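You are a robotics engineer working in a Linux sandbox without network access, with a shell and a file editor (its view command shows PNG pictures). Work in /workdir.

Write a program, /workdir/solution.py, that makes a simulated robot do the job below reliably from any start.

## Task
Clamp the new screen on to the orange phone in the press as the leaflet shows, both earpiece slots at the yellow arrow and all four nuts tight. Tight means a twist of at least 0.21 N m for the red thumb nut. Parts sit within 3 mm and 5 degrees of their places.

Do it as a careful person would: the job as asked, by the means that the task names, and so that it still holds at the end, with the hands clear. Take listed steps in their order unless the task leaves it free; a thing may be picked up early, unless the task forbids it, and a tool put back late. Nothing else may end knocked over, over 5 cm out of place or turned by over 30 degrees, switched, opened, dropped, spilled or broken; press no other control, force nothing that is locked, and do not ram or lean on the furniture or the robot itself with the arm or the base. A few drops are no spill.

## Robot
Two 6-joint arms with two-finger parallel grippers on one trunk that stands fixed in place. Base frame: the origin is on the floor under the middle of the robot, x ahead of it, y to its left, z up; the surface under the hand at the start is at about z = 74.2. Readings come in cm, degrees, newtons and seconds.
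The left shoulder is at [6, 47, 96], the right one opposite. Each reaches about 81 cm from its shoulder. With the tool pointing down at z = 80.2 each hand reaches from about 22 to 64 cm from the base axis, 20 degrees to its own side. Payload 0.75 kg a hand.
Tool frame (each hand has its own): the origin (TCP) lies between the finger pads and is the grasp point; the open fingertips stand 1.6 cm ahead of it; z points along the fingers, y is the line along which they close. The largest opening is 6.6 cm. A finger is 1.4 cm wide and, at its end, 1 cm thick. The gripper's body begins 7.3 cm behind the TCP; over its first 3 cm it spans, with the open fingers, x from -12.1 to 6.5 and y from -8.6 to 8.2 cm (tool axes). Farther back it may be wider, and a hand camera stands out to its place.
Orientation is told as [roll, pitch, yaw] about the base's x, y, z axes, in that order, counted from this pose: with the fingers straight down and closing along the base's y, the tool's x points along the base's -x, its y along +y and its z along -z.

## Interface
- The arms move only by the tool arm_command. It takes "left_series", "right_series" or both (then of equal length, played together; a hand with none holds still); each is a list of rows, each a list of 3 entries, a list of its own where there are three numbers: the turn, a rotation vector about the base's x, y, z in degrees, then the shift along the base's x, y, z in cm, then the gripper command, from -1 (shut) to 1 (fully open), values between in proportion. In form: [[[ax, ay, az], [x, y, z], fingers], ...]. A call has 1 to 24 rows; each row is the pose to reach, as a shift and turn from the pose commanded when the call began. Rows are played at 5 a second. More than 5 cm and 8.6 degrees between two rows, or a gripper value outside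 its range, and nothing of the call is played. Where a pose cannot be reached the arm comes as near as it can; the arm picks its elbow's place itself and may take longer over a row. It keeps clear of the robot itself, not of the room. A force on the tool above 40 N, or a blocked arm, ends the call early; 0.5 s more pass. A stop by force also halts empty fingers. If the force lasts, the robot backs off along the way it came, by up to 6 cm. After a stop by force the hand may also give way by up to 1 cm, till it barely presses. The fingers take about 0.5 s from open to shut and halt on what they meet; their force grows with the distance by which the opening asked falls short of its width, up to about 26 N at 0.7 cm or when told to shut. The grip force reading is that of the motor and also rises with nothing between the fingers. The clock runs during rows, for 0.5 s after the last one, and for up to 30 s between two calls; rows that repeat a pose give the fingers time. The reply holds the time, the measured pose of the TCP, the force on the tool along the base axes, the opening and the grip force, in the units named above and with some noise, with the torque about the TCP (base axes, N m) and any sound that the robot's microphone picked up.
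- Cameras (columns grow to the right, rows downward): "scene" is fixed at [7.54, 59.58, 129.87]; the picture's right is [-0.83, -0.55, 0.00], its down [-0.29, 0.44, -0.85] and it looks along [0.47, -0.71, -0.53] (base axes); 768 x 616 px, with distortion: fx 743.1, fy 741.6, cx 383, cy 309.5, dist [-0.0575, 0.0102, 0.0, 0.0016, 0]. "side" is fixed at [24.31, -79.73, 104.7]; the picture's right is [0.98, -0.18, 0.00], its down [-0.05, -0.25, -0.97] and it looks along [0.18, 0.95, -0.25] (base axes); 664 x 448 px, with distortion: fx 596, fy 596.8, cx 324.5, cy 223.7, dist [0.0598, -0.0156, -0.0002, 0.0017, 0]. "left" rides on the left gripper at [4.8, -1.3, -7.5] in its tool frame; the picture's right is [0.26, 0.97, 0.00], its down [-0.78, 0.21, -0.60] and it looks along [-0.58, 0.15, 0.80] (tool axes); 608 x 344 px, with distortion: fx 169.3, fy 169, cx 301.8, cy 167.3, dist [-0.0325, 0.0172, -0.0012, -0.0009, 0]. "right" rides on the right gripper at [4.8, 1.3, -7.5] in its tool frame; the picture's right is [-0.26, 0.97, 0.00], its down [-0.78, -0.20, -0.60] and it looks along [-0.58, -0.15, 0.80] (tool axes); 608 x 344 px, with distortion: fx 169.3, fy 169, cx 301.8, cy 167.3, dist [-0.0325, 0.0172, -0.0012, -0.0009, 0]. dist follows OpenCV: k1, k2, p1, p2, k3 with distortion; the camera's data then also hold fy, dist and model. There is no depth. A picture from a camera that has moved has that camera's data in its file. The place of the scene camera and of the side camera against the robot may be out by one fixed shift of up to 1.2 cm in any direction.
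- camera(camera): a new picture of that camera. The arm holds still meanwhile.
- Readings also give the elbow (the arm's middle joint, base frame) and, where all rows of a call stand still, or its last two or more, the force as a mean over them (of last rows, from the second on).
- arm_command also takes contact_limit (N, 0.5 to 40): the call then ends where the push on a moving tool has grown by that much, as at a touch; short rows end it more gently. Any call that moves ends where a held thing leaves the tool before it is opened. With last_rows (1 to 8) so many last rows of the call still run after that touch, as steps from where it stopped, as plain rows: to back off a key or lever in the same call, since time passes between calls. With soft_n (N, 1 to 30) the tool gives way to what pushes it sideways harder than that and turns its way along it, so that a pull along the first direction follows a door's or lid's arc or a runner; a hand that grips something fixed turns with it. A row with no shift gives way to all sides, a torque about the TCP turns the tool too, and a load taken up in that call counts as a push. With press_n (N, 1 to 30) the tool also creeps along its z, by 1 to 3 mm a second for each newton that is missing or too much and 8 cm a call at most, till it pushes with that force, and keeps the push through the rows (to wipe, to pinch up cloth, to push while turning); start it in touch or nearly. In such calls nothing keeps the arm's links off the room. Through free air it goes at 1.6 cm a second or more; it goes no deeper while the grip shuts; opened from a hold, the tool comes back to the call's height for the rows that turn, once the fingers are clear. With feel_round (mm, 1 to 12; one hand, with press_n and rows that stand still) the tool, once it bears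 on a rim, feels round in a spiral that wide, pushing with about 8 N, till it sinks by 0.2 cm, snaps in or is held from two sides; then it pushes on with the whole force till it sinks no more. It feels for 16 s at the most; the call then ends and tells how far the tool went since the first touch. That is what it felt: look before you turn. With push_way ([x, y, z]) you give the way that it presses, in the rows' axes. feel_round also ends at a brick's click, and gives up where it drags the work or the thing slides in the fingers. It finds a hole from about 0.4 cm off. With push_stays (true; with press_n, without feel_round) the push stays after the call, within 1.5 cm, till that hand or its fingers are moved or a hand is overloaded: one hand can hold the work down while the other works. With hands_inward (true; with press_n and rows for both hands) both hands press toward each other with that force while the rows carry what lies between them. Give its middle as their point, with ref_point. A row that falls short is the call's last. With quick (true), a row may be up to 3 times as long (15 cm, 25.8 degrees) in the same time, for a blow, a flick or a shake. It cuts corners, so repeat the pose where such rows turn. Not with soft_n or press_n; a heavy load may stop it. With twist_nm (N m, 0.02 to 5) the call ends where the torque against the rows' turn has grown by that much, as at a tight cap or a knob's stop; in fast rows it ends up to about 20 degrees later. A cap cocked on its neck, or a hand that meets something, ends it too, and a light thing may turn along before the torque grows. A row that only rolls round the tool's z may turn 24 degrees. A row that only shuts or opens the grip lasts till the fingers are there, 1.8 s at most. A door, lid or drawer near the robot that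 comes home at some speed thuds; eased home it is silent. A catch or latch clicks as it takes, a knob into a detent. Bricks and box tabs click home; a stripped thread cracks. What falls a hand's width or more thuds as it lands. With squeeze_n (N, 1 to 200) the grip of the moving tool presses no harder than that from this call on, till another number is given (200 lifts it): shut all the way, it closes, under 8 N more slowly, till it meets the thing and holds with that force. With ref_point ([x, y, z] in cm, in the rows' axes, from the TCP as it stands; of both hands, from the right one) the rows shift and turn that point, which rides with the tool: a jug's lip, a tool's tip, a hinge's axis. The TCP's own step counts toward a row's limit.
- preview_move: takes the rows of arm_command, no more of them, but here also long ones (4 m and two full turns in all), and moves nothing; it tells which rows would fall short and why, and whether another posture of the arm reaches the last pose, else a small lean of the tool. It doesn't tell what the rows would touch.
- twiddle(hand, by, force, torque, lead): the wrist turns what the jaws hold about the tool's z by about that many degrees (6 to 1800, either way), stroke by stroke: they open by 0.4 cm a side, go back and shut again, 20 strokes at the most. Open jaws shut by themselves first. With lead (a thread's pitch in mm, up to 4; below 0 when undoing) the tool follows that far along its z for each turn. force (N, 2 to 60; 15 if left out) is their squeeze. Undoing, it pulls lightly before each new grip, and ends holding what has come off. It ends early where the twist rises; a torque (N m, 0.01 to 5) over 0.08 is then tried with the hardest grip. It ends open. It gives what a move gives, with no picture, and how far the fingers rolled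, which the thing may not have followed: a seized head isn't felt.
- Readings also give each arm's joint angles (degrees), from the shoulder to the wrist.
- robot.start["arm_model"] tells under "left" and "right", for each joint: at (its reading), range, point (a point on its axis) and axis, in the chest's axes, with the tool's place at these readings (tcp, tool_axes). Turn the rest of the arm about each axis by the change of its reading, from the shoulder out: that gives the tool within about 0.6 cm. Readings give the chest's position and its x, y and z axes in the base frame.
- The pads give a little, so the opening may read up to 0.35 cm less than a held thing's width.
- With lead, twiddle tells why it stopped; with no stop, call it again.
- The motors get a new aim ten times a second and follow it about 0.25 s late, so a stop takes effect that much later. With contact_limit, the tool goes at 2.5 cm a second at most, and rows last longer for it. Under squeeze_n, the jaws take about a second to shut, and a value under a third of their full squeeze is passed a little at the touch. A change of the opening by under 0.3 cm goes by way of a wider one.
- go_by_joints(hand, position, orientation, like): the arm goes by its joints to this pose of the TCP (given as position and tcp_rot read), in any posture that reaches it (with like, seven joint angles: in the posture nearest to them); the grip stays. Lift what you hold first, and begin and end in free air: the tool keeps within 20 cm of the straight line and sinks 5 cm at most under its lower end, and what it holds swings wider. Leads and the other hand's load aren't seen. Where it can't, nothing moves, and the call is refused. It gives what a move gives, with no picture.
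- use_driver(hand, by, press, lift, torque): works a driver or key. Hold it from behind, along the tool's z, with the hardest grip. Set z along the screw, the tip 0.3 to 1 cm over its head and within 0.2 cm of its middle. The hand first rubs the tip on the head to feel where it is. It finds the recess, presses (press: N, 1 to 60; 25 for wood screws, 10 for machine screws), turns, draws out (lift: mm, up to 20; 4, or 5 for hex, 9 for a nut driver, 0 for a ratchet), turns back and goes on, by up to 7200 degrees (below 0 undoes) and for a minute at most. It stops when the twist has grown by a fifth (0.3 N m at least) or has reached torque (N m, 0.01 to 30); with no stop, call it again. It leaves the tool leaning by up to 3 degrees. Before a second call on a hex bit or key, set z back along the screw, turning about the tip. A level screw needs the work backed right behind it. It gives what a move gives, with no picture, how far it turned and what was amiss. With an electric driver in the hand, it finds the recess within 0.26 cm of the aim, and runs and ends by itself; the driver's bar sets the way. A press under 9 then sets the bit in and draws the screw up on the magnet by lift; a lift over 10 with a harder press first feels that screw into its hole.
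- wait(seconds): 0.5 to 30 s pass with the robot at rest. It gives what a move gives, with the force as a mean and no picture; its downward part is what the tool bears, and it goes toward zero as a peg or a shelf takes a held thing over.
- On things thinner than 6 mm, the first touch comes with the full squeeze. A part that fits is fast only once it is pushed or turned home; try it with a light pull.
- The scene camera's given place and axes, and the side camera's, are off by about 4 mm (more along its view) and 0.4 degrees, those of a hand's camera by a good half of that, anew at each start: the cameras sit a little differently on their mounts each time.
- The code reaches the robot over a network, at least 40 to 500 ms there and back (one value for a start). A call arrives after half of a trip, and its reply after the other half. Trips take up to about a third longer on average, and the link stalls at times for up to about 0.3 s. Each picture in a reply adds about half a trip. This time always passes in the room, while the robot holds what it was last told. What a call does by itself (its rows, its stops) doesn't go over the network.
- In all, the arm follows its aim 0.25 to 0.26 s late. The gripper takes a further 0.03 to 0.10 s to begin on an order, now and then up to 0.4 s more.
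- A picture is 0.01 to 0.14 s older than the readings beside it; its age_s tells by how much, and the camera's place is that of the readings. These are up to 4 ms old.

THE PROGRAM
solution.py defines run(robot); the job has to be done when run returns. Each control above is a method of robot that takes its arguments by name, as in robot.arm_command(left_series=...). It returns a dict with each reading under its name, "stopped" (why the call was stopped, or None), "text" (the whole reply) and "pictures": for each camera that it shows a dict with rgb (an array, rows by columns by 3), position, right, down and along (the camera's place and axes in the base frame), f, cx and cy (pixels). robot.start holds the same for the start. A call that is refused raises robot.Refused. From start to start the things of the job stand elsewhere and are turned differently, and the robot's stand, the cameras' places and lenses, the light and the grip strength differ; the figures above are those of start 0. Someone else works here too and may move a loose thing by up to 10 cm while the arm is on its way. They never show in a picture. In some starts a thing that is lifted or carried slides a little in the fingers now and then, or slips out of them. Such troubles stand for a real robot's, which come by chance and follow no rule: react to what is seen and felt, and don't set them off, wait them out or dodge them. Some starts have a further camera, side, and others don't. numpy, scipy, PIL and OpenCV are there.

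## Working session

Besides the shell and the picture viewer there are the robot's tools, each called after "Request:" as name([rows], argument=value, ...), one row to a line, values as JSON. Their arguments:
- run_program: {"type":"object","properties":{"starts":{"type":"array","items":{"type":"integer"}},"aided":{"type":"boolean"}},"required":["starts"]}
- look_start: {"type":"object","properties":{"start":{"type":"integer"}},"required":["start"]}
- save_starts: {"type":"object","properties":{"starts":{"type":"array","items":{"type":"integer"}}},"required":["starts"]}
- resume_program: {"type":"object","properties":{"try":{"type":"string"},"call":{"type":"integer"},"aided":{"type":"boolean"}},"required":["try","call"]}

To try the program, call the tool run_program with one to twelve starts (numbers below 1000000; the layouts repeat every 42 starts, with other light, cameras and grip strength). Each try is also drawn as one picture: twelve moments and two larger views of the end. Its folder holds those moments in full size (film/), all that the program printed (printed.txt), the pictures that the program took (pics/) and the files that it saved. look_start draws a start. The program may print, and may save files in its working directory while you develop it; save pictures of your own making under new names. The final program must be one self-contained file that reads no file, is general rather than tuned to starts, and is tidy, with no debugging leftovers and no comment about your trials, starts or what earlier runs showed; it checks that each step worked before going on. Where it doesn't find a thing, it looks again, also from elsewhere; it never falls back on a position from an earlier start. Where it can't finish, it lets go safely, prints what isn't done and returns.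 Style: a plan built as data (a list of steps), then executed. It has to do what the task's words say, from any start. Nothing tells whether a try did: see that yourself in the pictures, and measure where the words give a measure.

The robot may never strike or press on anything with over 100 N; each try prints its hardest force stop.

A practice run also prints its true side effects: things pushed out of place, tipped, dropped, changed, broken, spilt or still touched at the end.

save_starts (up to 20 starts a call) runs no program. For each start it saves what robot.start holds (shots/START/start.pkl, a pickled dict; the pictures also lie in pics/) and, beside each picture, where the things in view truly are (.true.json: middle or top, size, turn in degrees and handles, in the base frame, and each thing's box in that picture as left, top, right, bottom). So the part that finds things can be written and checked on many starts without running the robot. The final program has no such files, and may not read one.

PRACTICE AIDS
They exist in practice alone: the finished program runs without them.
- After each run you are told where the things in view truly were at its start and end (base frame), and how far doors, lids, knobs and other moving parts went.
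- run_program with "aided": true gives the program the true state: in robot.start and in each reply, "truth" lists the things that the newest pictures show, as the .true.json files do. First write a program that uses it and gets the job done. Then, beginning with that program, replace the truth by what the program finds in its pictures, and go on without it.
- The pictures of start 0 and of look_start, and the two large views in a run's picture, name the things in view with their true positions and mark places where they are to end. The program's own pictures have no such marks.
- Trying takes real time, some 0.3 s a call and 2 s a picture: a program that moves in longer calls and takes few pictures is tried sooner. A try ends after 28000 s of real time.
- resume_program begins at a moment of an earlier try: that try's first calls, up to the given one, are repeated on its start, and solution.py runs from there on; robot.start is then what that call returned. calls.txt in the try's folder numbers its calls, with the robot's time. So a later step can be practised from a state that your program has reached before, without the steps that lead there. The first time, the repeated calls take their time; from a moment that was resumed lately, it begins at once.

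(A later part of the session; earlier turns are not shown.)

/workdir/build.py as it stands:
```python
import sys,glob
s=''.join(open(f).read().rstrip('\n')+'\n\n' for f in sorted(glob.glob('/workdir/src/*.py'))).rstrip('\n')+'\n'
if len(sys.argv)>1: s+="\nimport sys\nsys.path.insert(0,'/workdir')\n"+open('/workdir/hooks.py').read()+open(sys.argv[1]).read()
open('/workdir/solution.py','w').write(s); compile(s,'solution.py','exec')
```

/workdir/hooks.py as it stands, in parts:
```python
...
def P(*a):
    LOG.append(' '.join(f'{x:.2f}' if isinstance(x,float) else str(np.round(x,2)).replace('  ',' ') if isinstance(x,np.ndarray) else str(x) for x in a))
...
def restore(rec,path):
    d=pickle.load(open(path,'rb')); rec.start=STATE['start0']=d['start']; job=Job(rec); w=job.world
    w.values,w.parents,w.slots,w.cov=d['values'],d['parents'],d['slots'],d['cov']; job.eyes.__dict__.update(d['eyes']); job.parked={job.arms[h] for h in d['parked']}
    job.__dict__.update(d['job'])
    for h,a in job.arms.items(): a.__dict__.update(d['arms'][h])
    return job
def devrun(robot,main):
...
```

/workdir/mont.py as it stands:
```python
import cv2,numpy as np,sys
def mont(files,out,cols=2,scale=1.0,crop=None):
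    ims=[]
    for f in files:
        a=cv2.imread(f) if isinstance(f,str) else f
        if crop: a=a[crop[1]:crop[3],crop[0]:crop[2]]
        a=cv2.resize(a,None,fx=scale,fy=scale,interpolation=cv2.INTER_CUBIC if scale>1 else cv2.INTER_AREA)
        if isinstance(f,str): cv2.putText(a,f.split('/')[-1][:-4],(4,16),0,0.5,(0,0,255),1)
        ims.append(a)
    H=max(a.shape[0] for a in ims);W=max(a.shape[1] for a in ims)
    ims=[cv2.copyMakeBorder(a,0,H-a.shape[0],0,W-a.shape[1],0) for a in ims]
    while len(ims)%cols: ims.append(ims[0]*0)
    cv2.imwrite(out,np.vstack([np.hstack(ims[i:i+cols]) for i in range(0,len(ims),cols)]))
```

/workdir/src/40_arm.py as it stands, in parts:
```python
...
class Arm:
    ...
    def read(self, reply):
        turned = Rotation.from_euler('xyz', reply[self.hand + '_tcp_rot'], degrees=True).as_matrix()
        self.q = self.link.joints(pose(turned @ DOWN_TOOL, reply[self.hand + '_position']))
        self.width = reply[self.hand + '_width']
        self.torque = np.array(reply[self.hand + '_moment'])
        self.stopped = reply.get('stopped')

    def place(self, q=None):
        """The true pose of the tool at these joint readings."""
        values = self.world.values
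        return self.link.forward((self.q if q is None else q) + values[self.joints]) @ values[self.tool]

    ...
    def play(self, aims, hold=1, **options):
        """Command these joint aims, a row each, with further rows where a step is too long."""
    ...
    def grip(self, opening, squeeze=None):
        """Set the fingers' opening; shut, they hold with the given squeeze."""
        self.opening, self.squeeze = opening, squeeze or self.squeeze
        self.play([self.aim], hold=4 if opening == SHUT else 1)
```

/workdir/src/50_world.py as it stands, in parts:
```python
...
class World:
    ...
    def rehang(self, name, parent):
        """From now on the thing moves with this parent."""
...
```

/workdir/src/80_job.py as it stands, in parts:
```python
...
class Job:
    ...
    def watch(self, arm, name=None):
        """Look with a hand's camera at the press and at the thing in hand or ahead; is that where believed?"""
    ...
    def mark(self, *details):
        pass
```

```bash
cd /workdir; ls runs | tail -2; ./lg 014 xxx
```

```text
013_start2
014_start2
range -20.00 315.00
   v1 right press ok 0.68 50/381 0.19
   v1 right nut 3 ok 0.94 47/50 0.08
   v2 right press ok 0.61 47/374 0.07
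   v2 right nut 3 ok 0.98 49/50 0.03
   v3 right press ok 0.61 47/361 0.03
   v3 right nut 3 ok 1.00 50/50 0.02
   v4 right press ok 0.60 47/374 0.01
   v4 right nut 3 FAIL 0.00 0/50 0.00
the nut 3 is not where it was
   v5 right press ok 0.67 64/388 0.02
   v5 right nut 3 ok 1.00 44/44 0.01
   v6 right nut 3 ok 0.89 45/50 0.07
   v7 right nut 3 ok 0.98 49/50 0.07
   v8 right nut 3 ok 1.00 50/50 0.02
   v9 right nut 3 ok 1.00 50/50 0.02
  align 0.14 looks 3
   v10 right nut 3 ok 0.96 48/50 0.05
#21 t=219 down nut 3 right miss [-0.19 -0.26 -0.14 -0.55 0.14 1.87] w 4.36 F [-6. -5. 5.]
      in press [ 16.03  0.26 -0.04  0.09  0.14 128.36] in tool [-0.33 0.08 1.96] z -0.00
   v11 right press ok 0.65 47/368 0.08
   v11 right nut 3 ok 0.97 32/50 0.11
#24 t=224 lifted nut 3 right miss [-0.16 -0.09 -0.19 -0.37 0.23 1.91] w 2.64 F [ 0. 0. -8.]
      in press [ 16.52 -0.02  2.38 -0.66  0.55 127.96] in tool [-0.19 -0.03 1.91] z 2.42
   v12 right press ok 0.99 148/395 0.12
   v12 right nut 3 ok 0.97 34/50 0.02
   v13 right press ok 0.97 124/387 0.05
   v13 right nut 3 ok 1.00 32/50 0.01
   v14 right press ok 0.98 130/388 0.03
   v14 right nut 3 ok 1.00 32/50 0.00
   v15 right press ok 0.99 126/387 0.01
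   v15 right nut 3 ok 0.96 31/50 0.01
   v16 right press ok 0.99 128/387 0.01
   v16 right nut 3 ok 1.00 32/50 0.00
  align 0.05 looks 4
#35 t=245 hover nut 3 right miss [ 0.04 -0.03 0.39 0.22 -0.25 -0.42] w 2.64 F [2. 3. 4.]
      in press [ 5.08 -4.4  5.09  0.16  0.3 -45.42] in tool [-0.2 -0.04 1.92] z 5.10
   v17 right press ok 0.98 124/387 0.01
   v17 right nut 3 ok 1.00 34/50 0.05
#37 t=247 seated nut 3 right miss [-0.03 0.04 -0.07 -0.35 0.38 0.75] w 2.59 F [-7. -8. 7.]
      in press [ 5.03 -4.49  4.64 -0.22 -0.48 -44.25] in tool [-0.15 -0.04 1.91] z 4.64
CHECKPOINT on call 37
   v18 right press ok 0.81 111/385 0.03
   v18 right nut 3 ok 0.97 33/50 0.07
#39 t=250 turn nut 3 right miss [0. 0. 0. 0. 0. 0.] w 2.54 F [-10. -16.  8.]
      in press [ 5.04 -4.51  4.56 -0.69 -0.39 -83.05] in tool [-0.22 -0.04 1.88] z 4.57
      torque [ 0.2 -0.3  0.13] chest axes: [[1.0, 0.0, 0.0001], [0.0, 1.0, 0.0001], [-0.0001, -0.0001, 1.0]] 9.54
   v19 right press ok 0.99 149/387 0.09
   v19 right nut 3 ok 1.00 31/50 0.04
#41 t=253 turn nut 3 right miss [0. 0. 0. 0. 0. 0.] w 2.54 F [ -7. -12. 11.]
      in press [  5.   -4.51  4.52  -1.24  -0.31 -123.45] in tool [-0.24 -0.04 1.92] z 4.53
      torque [ 0.17 -0.11 0.05] chest axes: [[1.0, 0.0, 0.0002], [0.0, 1.0, 0.0002], [-0.0002, -0.0002, 1.0]] -30.89
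   v20 right press ok 0.92 167/385 0.04
   v20 right nut 3 ok 0.93 29/50 0.12
#43 t=256 turn nut 3 right miss [0. 0. 0. 0. 0. 0.] w 2.54 F [ -6. -10.  8.]
      in press [  4.94  -4.48  4.4  -1.7   0.17 -163.5 ] in tool [-0.2 -0.04 1.8 ] z 4.41
      torque [ 0.28 -0.13 0.06] chest axes: [[1.0, 0.0, 0.0002], [0.0, 1.0, 0.0002], [-0.0002, -0.0002, 1.0]] -70.90
   v21 right press ok 0.84 98/387 0.40
   v21 right nut 3 ok 0.93 29/50 0.07
#45 t=259 turn nut 3 right miss [0. 0. 0. 0. 0. 0.] w 2.54 F [-4. -7. 6.]
      in press [ 4.92 -4.16  4.06  1.47 -0.02 156.97] in tool [-0.15 -0.05 1.75] z 4.07
      torque [ 0.26 -0.16 0.07] chest axes: [[1.0, 0.0, 0.0002], [0.0, 1.0, 0.0002], [-0.0002, -0.0002, 1.0]] -110.50
   v22 right press ok 0.97 59/384 0.14
   v22 right nut 3 ok 0.96 30/50 0.06
#47 t=262 turn nut 3 right miss [0. 0. 0. 0. 0. 0.] w 2.54 F [-1. -3. 8.]
      in press [ 5.  -4.3  4.38  1.24 -0.5 116.05] in tool [-0.12 -0.05 1.7 ] z 4.38
      torque [ 0.1  0.03 -0.01] chest axes: [[1.0, 0.0, 0.0002], [0.0, 1.0, 0.0002], [-0.0002, -0.0002, 1.0]] -151.32
   v23 right press ok 0.96 143/391 0.11
   v23 right nut 3 ok 0.89 28/50 0.03
#49 t=265 turn nut 3 right miss [0. 0. 0. 0. 0. 0.] w 2.54 F [-4. -6. 4.]
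      in press [ 5.05 -4.33 4.39 0.42 -0.39 76.59] in tool [-0.09 -0.06 1.68] z 4.40
      torque [-0.01 -0.1  0.07] chest axes: [[1.0, 0.0, 0.0001], [0.0, 1.0, 0.0001], [-0.0001, -0.0001, 1.0]] 169.23
   v24 right press ok 0.97 58/395 0.06
   v24 right nut 3 ok 0.96 30/50 0.03
#51 t=268 turn nut 3 right miss [0. 0. 0. 0. 0. 0.] w 2.54 F [ -8. -12.  2.]
      in press [ 5.14 -4.42 4.43 0.23 -0.48 36.74] in tool [-0.09 -0.05 1.66] z 4.44
      torque [ 0.09 -0.18 0.08] chest axes: [[1.0, 0.0, 0.0], [0.0, 1.0, 0.0001], [0.0, -0.0001, 1.0]] 129.39
   v25 right nut 3 ok 0.96 30/50 0.01
#53 t=272 turn nut 3 right miss [0. 0. 0. 0. 0. 0.] w 2.54 F [ -7. -11.  2.]
      in press [ 5.15 -4.46 4.38 -0.13 -0.89 -3.48] in tool [-0.1 -0.06 1.66] z 4.39
      torque [ 0.1 -0.17 0.1 ] chest axes: [[1.0, 0.0, 0.0001], [0.0, 1.0, 0.0001], [-0.0001, -0.0001, 1.0]] 89.18
CHECKPOINT turned call 53
   v26 right press ok 1.00 105/393 0.04
   v26 right nut 3 ok 0.94 47/50 0.04
#56 t=275 left nut 3 right miss [0. 0. 0. 0. 0. 0.] w 3.54 F [-0. 0. -8.]
      in press [ 5.11 -4.46 4.37 -0.51 -1.29 -3.06] in tool [-0.02 -0.05 5.71] z 4.38
```

```bash
cd /workdir; python -c "
from mont import mont
import glob
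f=sorted(glob.glob('runs/014_start2/m_*'))
mont([f[2],f[5],f[7],f[8],f[10],f[-1]],'v/a.png',2,.72)"
```

```text
(no output)
```

View /workdir/v/a.png

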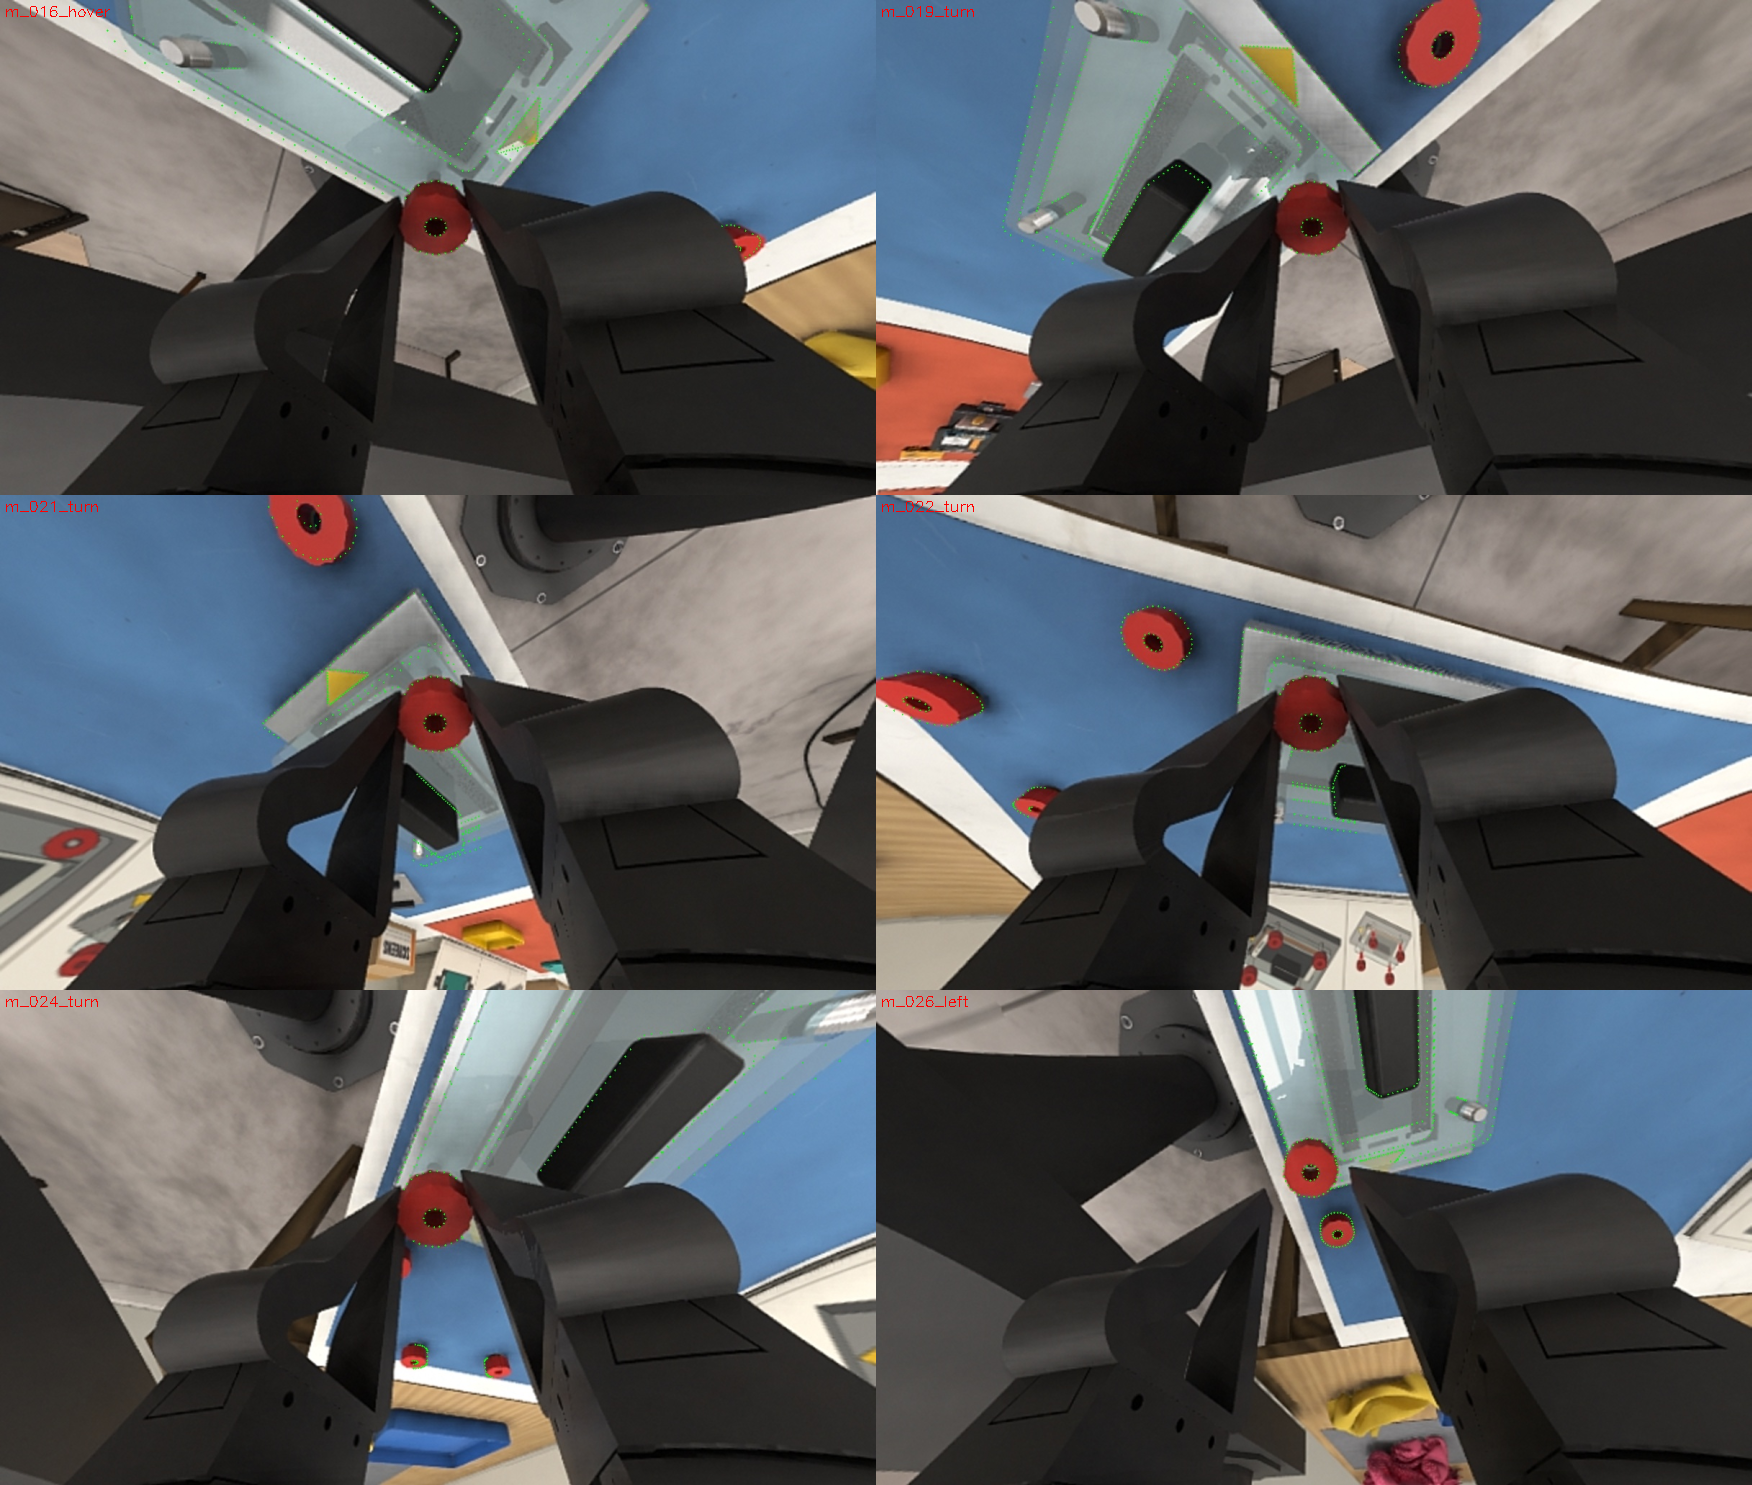

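```bash
cd /workdir; cat > x2.py <<'E'
def main(r):
    job=restore(r,'/workdir/runs/014_start2/ck_turned.pkl')
    w=job.world; arm=job.arms['right']; name='nut 3'
    arm.grip(3.8); w.rehang(name,'press'); arm.holds=None
    arm.play([arm.aim+[0,0,0,0,0,-20*(j+1)] for j in range(14)])
    def rep(o):
        arm.read(o); job.watch(arm,name); job.mark('tw',arm,name,arm.place()); P('   ',[l for l in o['text'].split('\n') if not l.startswith(('left','chest','right_pos','right_tcp','right_elbow'))])
    for i in range(5):
        rep(r.twiddle(hand='right',by=360,force=12,torque=0.3,lead=1.25))
def run(robot): devrun(robot,main)
E
python build.py x2.py; tail -3 runs/014_start2/calls.txt | cut -c1-150
```

```text
159 273.3 s arm_command
160 275.4 s arm_command
161 275.6 s camera
```

Request:
resume_program(try="014_start2", call=158)

```text
start 2: the program ran to its end; ended at 546 s after 13 calls; force stops 0; side effects: none; picture: runs/015_start2/film.png
truly, at the start (base frame, cm): screen press middle [38.7, -0.6, 76.5], turned -90.0 degrees; orange phone middle [39.9, 15.2, 74.6], turned 175.0 degrees; new phone screen middle [57.5, 17.3, 75.6], turned 67.0 degrees; clear press plate middle [55.5, -7.5, 76.0], turned -104.0 degrees; red thumb nut middle [34.5, -13.2, 75.0], turned -44.0 degrees; red thumb nut middle [41.0, -25.7, 75.0], turned 171.0 degrees; red thumb nut middle [44.5, -15.0, 75.0], turned 139.0 degrees; red thumb nut middle [50.6, -24.3, 75.0], turned 116.0 degrees; screen rest middle [57.5, 17.3, 74.8], turned -113.0 degrees; new port board middle [39.0, 42.0, 75.6], turned 0.0 degrees; board rest middle [39.0, 42.0, 74.8], turned -90.0 degrees
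truly, at the end (base frame, cm): screen press middle [38.8, -0.6, 76.5], turned -90.0 degrees; orange phone middle [38.8, -0.5, 76.4], turned -90.0 degrees; new phone screen middle [38.8, -0.5, 76.8], turned -90.0 degrees; clear press plate middle [38.9, -0.6, 78.9], turned -90.0 degrees; red thumb nut middle [34.5, -13.2, 75.0], turned -44.0 degrees; red thumb nut middle [41.0, -25.7, 75.0], turned 171.0 degrees; red thumb nut middle [34.4, -5.6, 79.2], turned 88.0 degrees; red thumb nut middle [50.6, -24.3, 75.0], turned 116.0 degrees; new port board middle [39.0, 42.0, 75.6], turned 0.0 degrees; board rest middle [39.0, 42.0, 74.8], turned -90.0 degrees; screen rest middle [57.5, 17.3, 74.8], turned -113.0 degrees; yellow scrap tray middle [55.5, 42.0, 75.1], turned -90.0 degrees; press leaflet middle [74.7, -2.9, 87.3], turned -91.0 degrees; burnt port board middle [58.0, 55.0, 74.4], turned -10.0 degrees
```

```bash
cd /workdir; grep -v '  v' runs/015*/log.txt | cut -c1-700
```

```text
#5 t=308 tw nut 3 right miss [0. 0. 0. 0. 0. 0.] w 6.17 F [1. 1. 1.]
      in press [ 5.05 -4.46 4.39 -0.03 -0.66 -4.78] in tool [ 0.05 -0.02 1.49] z 4.40
    ['time_s: 307.9', 'right_contact_force: [1.0, 0.9, 0.9]', 'right_mean force: [1.07, 1.39, 0.71]', 'right_moment: [-0.23, 0.14, 0.05]', 'right_width: 6.17', 'right_grasp_force: 0.0', 'right_joint angles: [55.6, 42.8, 0.0, 75.4, -3.4, 65.4, 146.4]', 'fingers rolled: 359.0', 'strokes: 3']
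#7 t=353 tw nut 3 right miss [0. 0. 0. 0. 0. 0.] w 2.67 F [ 7. 11. 2.]
      in press [ 5.04 -4.43 4.38 -0.  -0.53 -4.63] in tool [-0.04 0.01 1.49] z 4.39
    ['time_s: 352.9', 'right_contact_force: [7.0, 10.7, 2.2]', 'right_moment: [-0.26, 0.15, 0.06]', 'right_width: 2.67', 'right_grasp_force: 9.5', 'right_joint angles: [55.4, 42.9, 0.0, 75.3, -2.8, 65.3, 161.8]', 'fingers rolled: 63.0', 'strokes: 4', 'stopped: the arm has no room for the strokes']
#9 t=412 tw nut 3 right miss [0. 0. 0. 0. 0. 0.] w 2.51 F [-4. -6. -0.]
      in press [ 5.07 -4.43 4.37 0.12 -0.52 -4.57] in tool [-0.03 0.01 1.75] z 4.38
    ['time_s: 411.9', 'right_contact_force: [-4.2, -6.1, -0.2]', 'right_mean force: [-5.1, -7.36, 0.01]', 'right_moment: [0.31, -0.09, 0.0]', 'right_width: 2.51', 'right_grasp_force: 24.1', 'right_joint angles: [55.4, 43.0, 0.0, 74.7, -2.6, 66.4, 138.3]', 'fingers rolled: 108.0', 'strokes: 5', 'stopped: the arm has no room for the strokes']
#11 t=478 tw nut 3 right miss [0. 0. 0. 0. 0. 0.] w 4.03 F [-1. -2. -1.]
      in press [ 5.04 -4.44 4.36 0.21 -0.51 -5.18] in tool [-0.05 0.01 1.58] z 4.37
    ['time_s: 478.1', 'right_contact_force: [-0.6, -1.6, -1.0]', 'right_mean force: [-0.47, -0.88, -0.87]', 'right_moment: [0.27, -0.12, 0.0]', 'right_width: 4.03', 'right_grasp_force: 0.1', 'right_joint angles: [55.4, 43.1, 0.0, 75.0, -2.7, 65.7, 146.8]', 'fingers rolled: 310.0', 'strokes: 7']
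#13 t=546 tw nut 3 right miss [0. 0. 0. 0. 0. 0.] w 6.59 F [-4. -5. 0.]
      in press [ 4.96 -4.44 4.29 0.25 -0.49 -4.36] in tool [-0.41 0.11 1.26] z 4.30
    ['time_s: 545.8', 'right_contact_force: [-3.5, -5.3, 0.3]', 'right_mean force: [-4.06, -5.42, 0.27]', 'right_moment: [0.24, -0.08, -0.02]', 'right_width: 6.59', 'right_grasp_force: 0.2', 'right_joint angles: [55.9, 43.2, 0.0, 75.4, -2.8, 64.6, 125.7]', 'fingers rolled: 97.0', 'strokes: 3', 'stopped: the twist at the wrist rose to the torque asked for']
```

```bash
cd /workdir && ls && wc -l src/*.py && cat src/10_geo.py src/20_parts.py
```

```text
__pycache__
build.py
bundle.py
cal8.pkl
calls.py
dev.py
hooks.py
kin0.py
lg
lib_t.py
load.py
m1.py
m2.py
m3.py
m4.py
m5.py
m6.py
m7.py
m8.py
m9.py
m9b.py
mont.py
o1.txt
o2.txt
pics
refine.py
runs
shots
solution.py
src
start0
t1.py
t2.py
t3.py
t4.py
t5.py
t_edge.py
v
vis0.py
x1.py
x2.py
  138 src/10_geo.py
  132 src/20_parts.py
  174 src/30_vision.py
  191 src/40_arm.py
   96 src/50_world.py
  112 src/60_eyes.py
  107 src/70_plan.py
  195 src/80_job.py
 1145 total
import cv2
import numpy as np
from scipy.optimize import least_squares
from scipy.spatial import ConvexHull
from scipy.spatial.transform import Rotation

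# Lengths are in cm, angles in degrees, forces in N.  A pose is a 4x4 matrix.

# ---------------------------------------------------------------- geometry

UP = np.array([0.0, 0.0, 1.0])
DOWN_TOOL = np.diag([-1.0, 1.0, -1.0])


def turn(vector):
    return cv2.Rodrigues(np.radians(np.asarray(vector, float)))[0]


def turn_vector(matrix):
    return Rotation.from_matrix(matrix).as_rotvec(degrees=True)


def pose(rot=None, at=(0, 0, 0)):
    m = np.eye(4)
    if rot is not None:
        m[:3, :3] = rot
    m[:3, 3] = at
    return m


def flat(x, y, z, yaw):
    return pose(turn([0, 0, yaw]), (x, y, z))


def inv(m):
    return pose(m[:3, :3].T, -m[:3, :3].T @ m[:3, 3])


def carry(m, points):
    return np.asarray(points, float) @ m[:3, :3].T + m[:3, 3]


def nudged(m, step):
    """The pose shifted by step[:3] and turned about its own origin by step[3:] (outer axes)."""
    return pose(turn(step[3:]) @ m[:3, :3], m[:3, 3] + step[:3])


def gap(a, b):
    """The step that nudges pose a to pose b."""
    return np.r_[b[:3, 3] - a[:3, 3], turn_vector(b[:3, :3] @ a[:3, :3].T)]


def lever(point, pivot):
    """Maps a nudge about the pivot to the nudge of something that lies at the point."""
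    m = np.eye(6)
    m[:3, 3:] = np.radians(np.cross(np.eye(3), point - pivot).T)
    return m



def raised(m, height):
    return pose(m[:3, :3], m[:3, 3] + height * UP)


def yaw_of(m):
    return np.degrees(np.arctan2(m[1, 0], m[0, 0]))


def tilt_of(m):
    return np.degrees(np.arccos(min(1.0, abs(m[2, 2]))))


def wrap(angle, period=360.0):
    return (angle + period / 2) % period - period / 2


def unit(v):
    v = np.asarray(v, float)
    return v / np.maximum(np.linalg.norm(v, axis=-1, keepdims=True), 1e-9)


def squared_up(matrix):
    u, _, vt = np.linalg.svd(matrix)
    return u @ vt


def box(x0, x1, y0, y1, radius=0.0):
    """Counter-clockwise outline of a rectangle, with round corners if a radius is given."""
    corners = [(x1, y1, 0), (x0, y1, 90), (x0, y0, 180), (x1, y0, 270)]
    if not radius:
        return np.array([c[:2] for c in corners], float)
    points = []
    for x, y, start in corners:
        middle = np.radians(start + 45)
        centre = np.array([x, y]) - radius * np.sign([np.cos(middle), np.sin(middle)])
        angles = np.radians(start + np.array([0, 30, 60, 90]))
        points += list(centre + radius * np.c_[np.cos(angles), np.sin(angles)])
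    return np.array(points)


def ring(x, y, radius, count=16):
    angles = np.arange(count) * 2 * np.pi / count
    return np.c_[x + radius * np.cos(angles), y + radius * np.sin(angles)]


def prism(outline, bottom, top):
    return np.vstack([np.c_[outline, np.full(len(outline), z)] for z in (bottom, top)])


def skin(outline, bottom, top):
    """Points about a centimetre apart over the sides and the top of an upright prism."""
    rim = np.vstack([np.linspace(a, b, int(np.linalg.norm(b - a)) + 1, endpoint=False)
                     for a, b in zip(outline, np.roll(outline, -1, 0))])
    middle = rim.mean(0)
    layers = [(rim, z) for z in np.linspace(bottom, top, int(top - bottom) + 2)]
    layers += [(middle + share * (rim[::2] - middle), top) for share in (0.3, 0.65) if len(rim) > 12]
    return np.vstack([np.c_[points, np.full(len(points), z)] for points, z in layers])


class Solid:
    """A convex body."""

    def __init__(self, corners):
        self.corners = np.asarray(corners, float)
        self.planes = np.unique(ConvexHull(self.corners).equations.round(5), axis=0)

    def hides(self, eye, points):
        """Which points lie behind the body, seen from the eye (all in the body's frame)."""
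        start = self.planes[:, :3] @ eye + self.planes[:, 3]
        rate = (points - eye) @ self.planes[:, :3].T
        at = -start / np.where(np.abs(rate) < 1e-9, 1e-9, rate)
        enter = np.where(rate < 0, at, 0).max(1)
        leave = np.where(rate >= 0, at, 0.995).min(1)
        return enter < np.minimum(leave, 0.995)

    def clearance(self, points):
        return (points @ self.planes[:, :3].T + self.planes[:, 3]).max(1)

# ------------------------------------------------------------------- parts
# Each part has its origin in the middle of its underside and its x along its length,
# toward the earpiece slot (on the press: toward the arrow).

TABLE = 74.2
BRIGHT = np.array([1, 1, 1]) / 3
REDDER = np.array([1.0, 0, 0])
WARMER = np.array([0.6, 0, -0.6])
RUDDIER = np.array([0.7, -0.35, -0.35])


class Outline:
    """A closed line in a level plane, across which a mix of the colours falls outward.

    With a bottom it is the silhouette of an upright prism."""

    def __init__(self, corners, top, mix, bottom=None, spacing=0.3, weight=1.0):
        points, normals = [], []
        for a, b in zip(corners, np.roll(corners, -1, 0)):
            length = np.linalg.norm(b - a)
            along = (b - a) / length
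            trim = 0.12 if length > 0.7 else 0.0
            count = max(1, round((length - 2 * trim) / spacing))
            for s in trim + (np.arange(count) + 0.5) / count * (length - 2 * trim):
                points.append([*(a + s * along), top])
                normals.append([along[1], -along[0], 0])
        self.points, self.normals = np.array(points), np.array(normals)
        self.corners, self.mix, self.bottom, self.weight = corners, mix, bottom, weight

    def seen_from(self, eye):
        points, normals = self.points.copy(), self.normals
        ways = np.cross(UP, normals)
        if self.bottom is not None:
            top = points[0, 2]
            points[((eye - points) * normals).sum(1) > 0, 2] = self.bottom
            rungs = int((top - self.bottom) / 0.3) - 1
            if rungs > 2 and (points[:, 2] < top).any():
                rays = self.corners - eye[:2]
                ahead = rays.mean(0)
                angles = np.arctan2(rays @ [-ahead[1], ahead[0]], rays @ ahead)
                for k, sign in ((angles.argmax(), 1), (angles.argmin(), -1)):
                    heights = np.linspace(self.bottom + 0.2, top - 0.2, rungs)
                    points = np.vstack([points, np.c_[np.tile(self.corners[k], (rungs, 1)), heights]])
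                    normals = np.vstack([normals, np.tile(sign * unit([-rays[k, 1], rays[k, 0], 0]), (rungs, 1))])
                    ways = np.vstack([ways, np.tile(UP, (rungs, 1))])
        return points, normals, np.tile(self.mix, (len(points), 1)), np.full(len(points), self.weight), ways


class Post:
    """The two flanks of an upright cylinder."""

    def __init__(self, x, y, radius, bottom, top, mix, count=6):
        self.points = np.c_[np.tile([x, y], (count, 1)), np.linspace(bottom, top, count)]
        self.radius, self.mix = radius, mix

    def seen_from(self, eye):
        side = unit(np.cross(UP, eye - self.points))
        normals = np.vstack([side, -side])
        count = len(normals)
        return (np.tile(self.points, (2, 1)) + self.radius * normals, normals,
                np.tile(self.mix, (count, 1)), np.ones(count), np.tile(UP, (count, 1)))


class Strokes:
    """Straight stretches of a dark body's silhouette."""

    def __init__(self, stretches, inside):
        points, ways = [], []
        for a, b in np.array(stretches, float):
            count = round(np.linalg.norm(b - a) / 0.25)
            points += [a + (b - a) * (k + 1) / (count + 1) for k in range(count)]
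            ways += [unit(b - a)] * count
        self.points, self.ways, self.inside = np.array(points), np.array(ways), np.array(inside)

    def seen_from(self, eye):
        normals = unit(np.cross(self.ways, eye - self.points))
        normals *= np.sign(((self.points - self.inside) * normals).sum(1))[:, None]
        count = len(normals)
        return self.points, normals, np.tile(-BRIGHT, (count, 1)), np.ones(count), self.ways


class Part:
    """The edges that a part shows, and its bulk as upright prisms (outline, bottom, top)."""

    def __init__(self, outlines, bulk=(), period=360.0, opaque=None, screens=()):
        self.outlines = outlines
        self.period = period    # the least turn after which it looks the same; 0 if it is round
        self.screens = screens  # bodies that hide its own outlines
        self.solids = [Solid(prism(*block)) for block in bulk]
        self.opaque = self.solids if opaque is None else opaque
        self.cloud = np.vstack([np.zeros((1, 3))] + [skin(*block) for block in bulk])
        self.radius = np.linalg.norm(self.cloud[:, :2], axis=1).max()

    def edges(self, eye):
        """Points, outward normals, colour mixes, weights and directions of the edges that the eye sees."""
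        columns = [np.concatenate(c) for c in zip(*(o.seen_from(eye) for o in self.outlines))]
        seen = np.ones(len(columns[0]), bool)
        for solid in self.screens:
            seen &= ~solid.hides(eye, columns[0])
        return [c[seen] for c in columns]


DECK = 1.5
STUD_TOP = 4.7
STUDS = np.array([(5.05, 4.45), (-5.05, -4.45), (-5.05, 4.45), (5.05, -4.45)])
STUD_BULK = [(ring(x, y, 0.38, 8), DECK, STUD_TOP) for x, y in STUDS]
BRACKET_BULK = [(box(*sorted((sx * x0, sx * 6.75)), *sorted((sy * y0, sy * 3.45))), DECK, 2.25)
                for sx in (1, -1) for sy in (1, -1) for x0, y0 in ((5.15, 2.95), (6.25, 1.85))]
PRESS = Part([Outline(box(-8.6, 8.6, -5.98, 5.98), DECK, REDDER),
              Outline(np.array([(8.535, 0), (7.09, 1.66), (7.09, -1.66)]), DECK, WARMER, spacing=0.15),
              Outline(box(-6.07, 6.07, -2.735, 2.735), DECK + 0.14, -BRIGHT)]
             + [Post(x, y, 0.387, DECK + 0.3, DECK + 1.3, -BRIGHT) for x, y in STUDS],
             [(box(-8.6, 8.6, -6, 6), 0, DECK)] + STUD_BULK,
             screens=[Solid(prism(*block)) for block in STUD_BULK + BRACKET_BULK])
PHONE = Part([Outline(box(-6.2, 6.2, -2.91, 2.91, 0.6), 0.8, WARMER, bottom=0.5),
              Outline(box(2.075, 4.677, 0.0, 1.975), 0.59, REDDER),
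              Outline(box(-4.353, 1.315, -2.08, 2.08), 0.56, -BRIGHT),
              Outline(box(-4.63, 1.95, -1.517, -1.035), 0.53, WARMER)],
             [(box(-6.2, 6.2, -2.9, 2.9), 0, 0.8)])
SCREEN = Part([Outline(box(-6.2, 6.2, -2.9, 2.9, 0.6), 0.5, REDDER, bottom=0.31),
               Outline(box(-5.097, 5.097, -2.597, 2.597), 0.5, -BRIGHT)],
              [(box(-6.2, 6.2, -2.9, 2.9), 0, 0.5)], period=180.0)
HANDLE_BULK = (box(-2.5, 2.5, -0.85, 0.85), 1.2, 3.6)
HANDLE_EDGE = Outline(box(-2.56, 2.56, -0.871, 0.871, 0.27), 3.6, -BRIGHT, bottom=1.42, spacing=0.2)
HANDLE = Part([HANDLE_EDGE], [HANDLE_BULK], period=180.0)  # all of the clear plate that shows well over the press
PLATE = Part([Outline(box(-7, 7, -5.6, 5.6, 0.5), z, REDDER, spacing=0.45) for z in (0.4, 1.2)] + [HANDLE_EDGE],
             [(box(-7, 7, -5.6, 5.6), 0, 1.2), HANDLE_BULK], period=180.0,
             opaque=HANDLE.solids, screens=[Solid(prism(box(-2.3, 2.3, -0.7, 0.7), 1.6, 3.4))])
NUT = Part([Outline(ring(0, 0, 1.385, 32), 1.7, RUDDIER, bottom=0.48),
            Outline(ring(0, 0, 0.422, 12), 1.7, -REDDER, weight=0.7)],
           [(ring(0, 0, 1.4, 12), 0, 1.7)], period=0.0)
REST = Part([], [(box(-5, 5, -2.8, 2.8), 0, 1.2)])
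```

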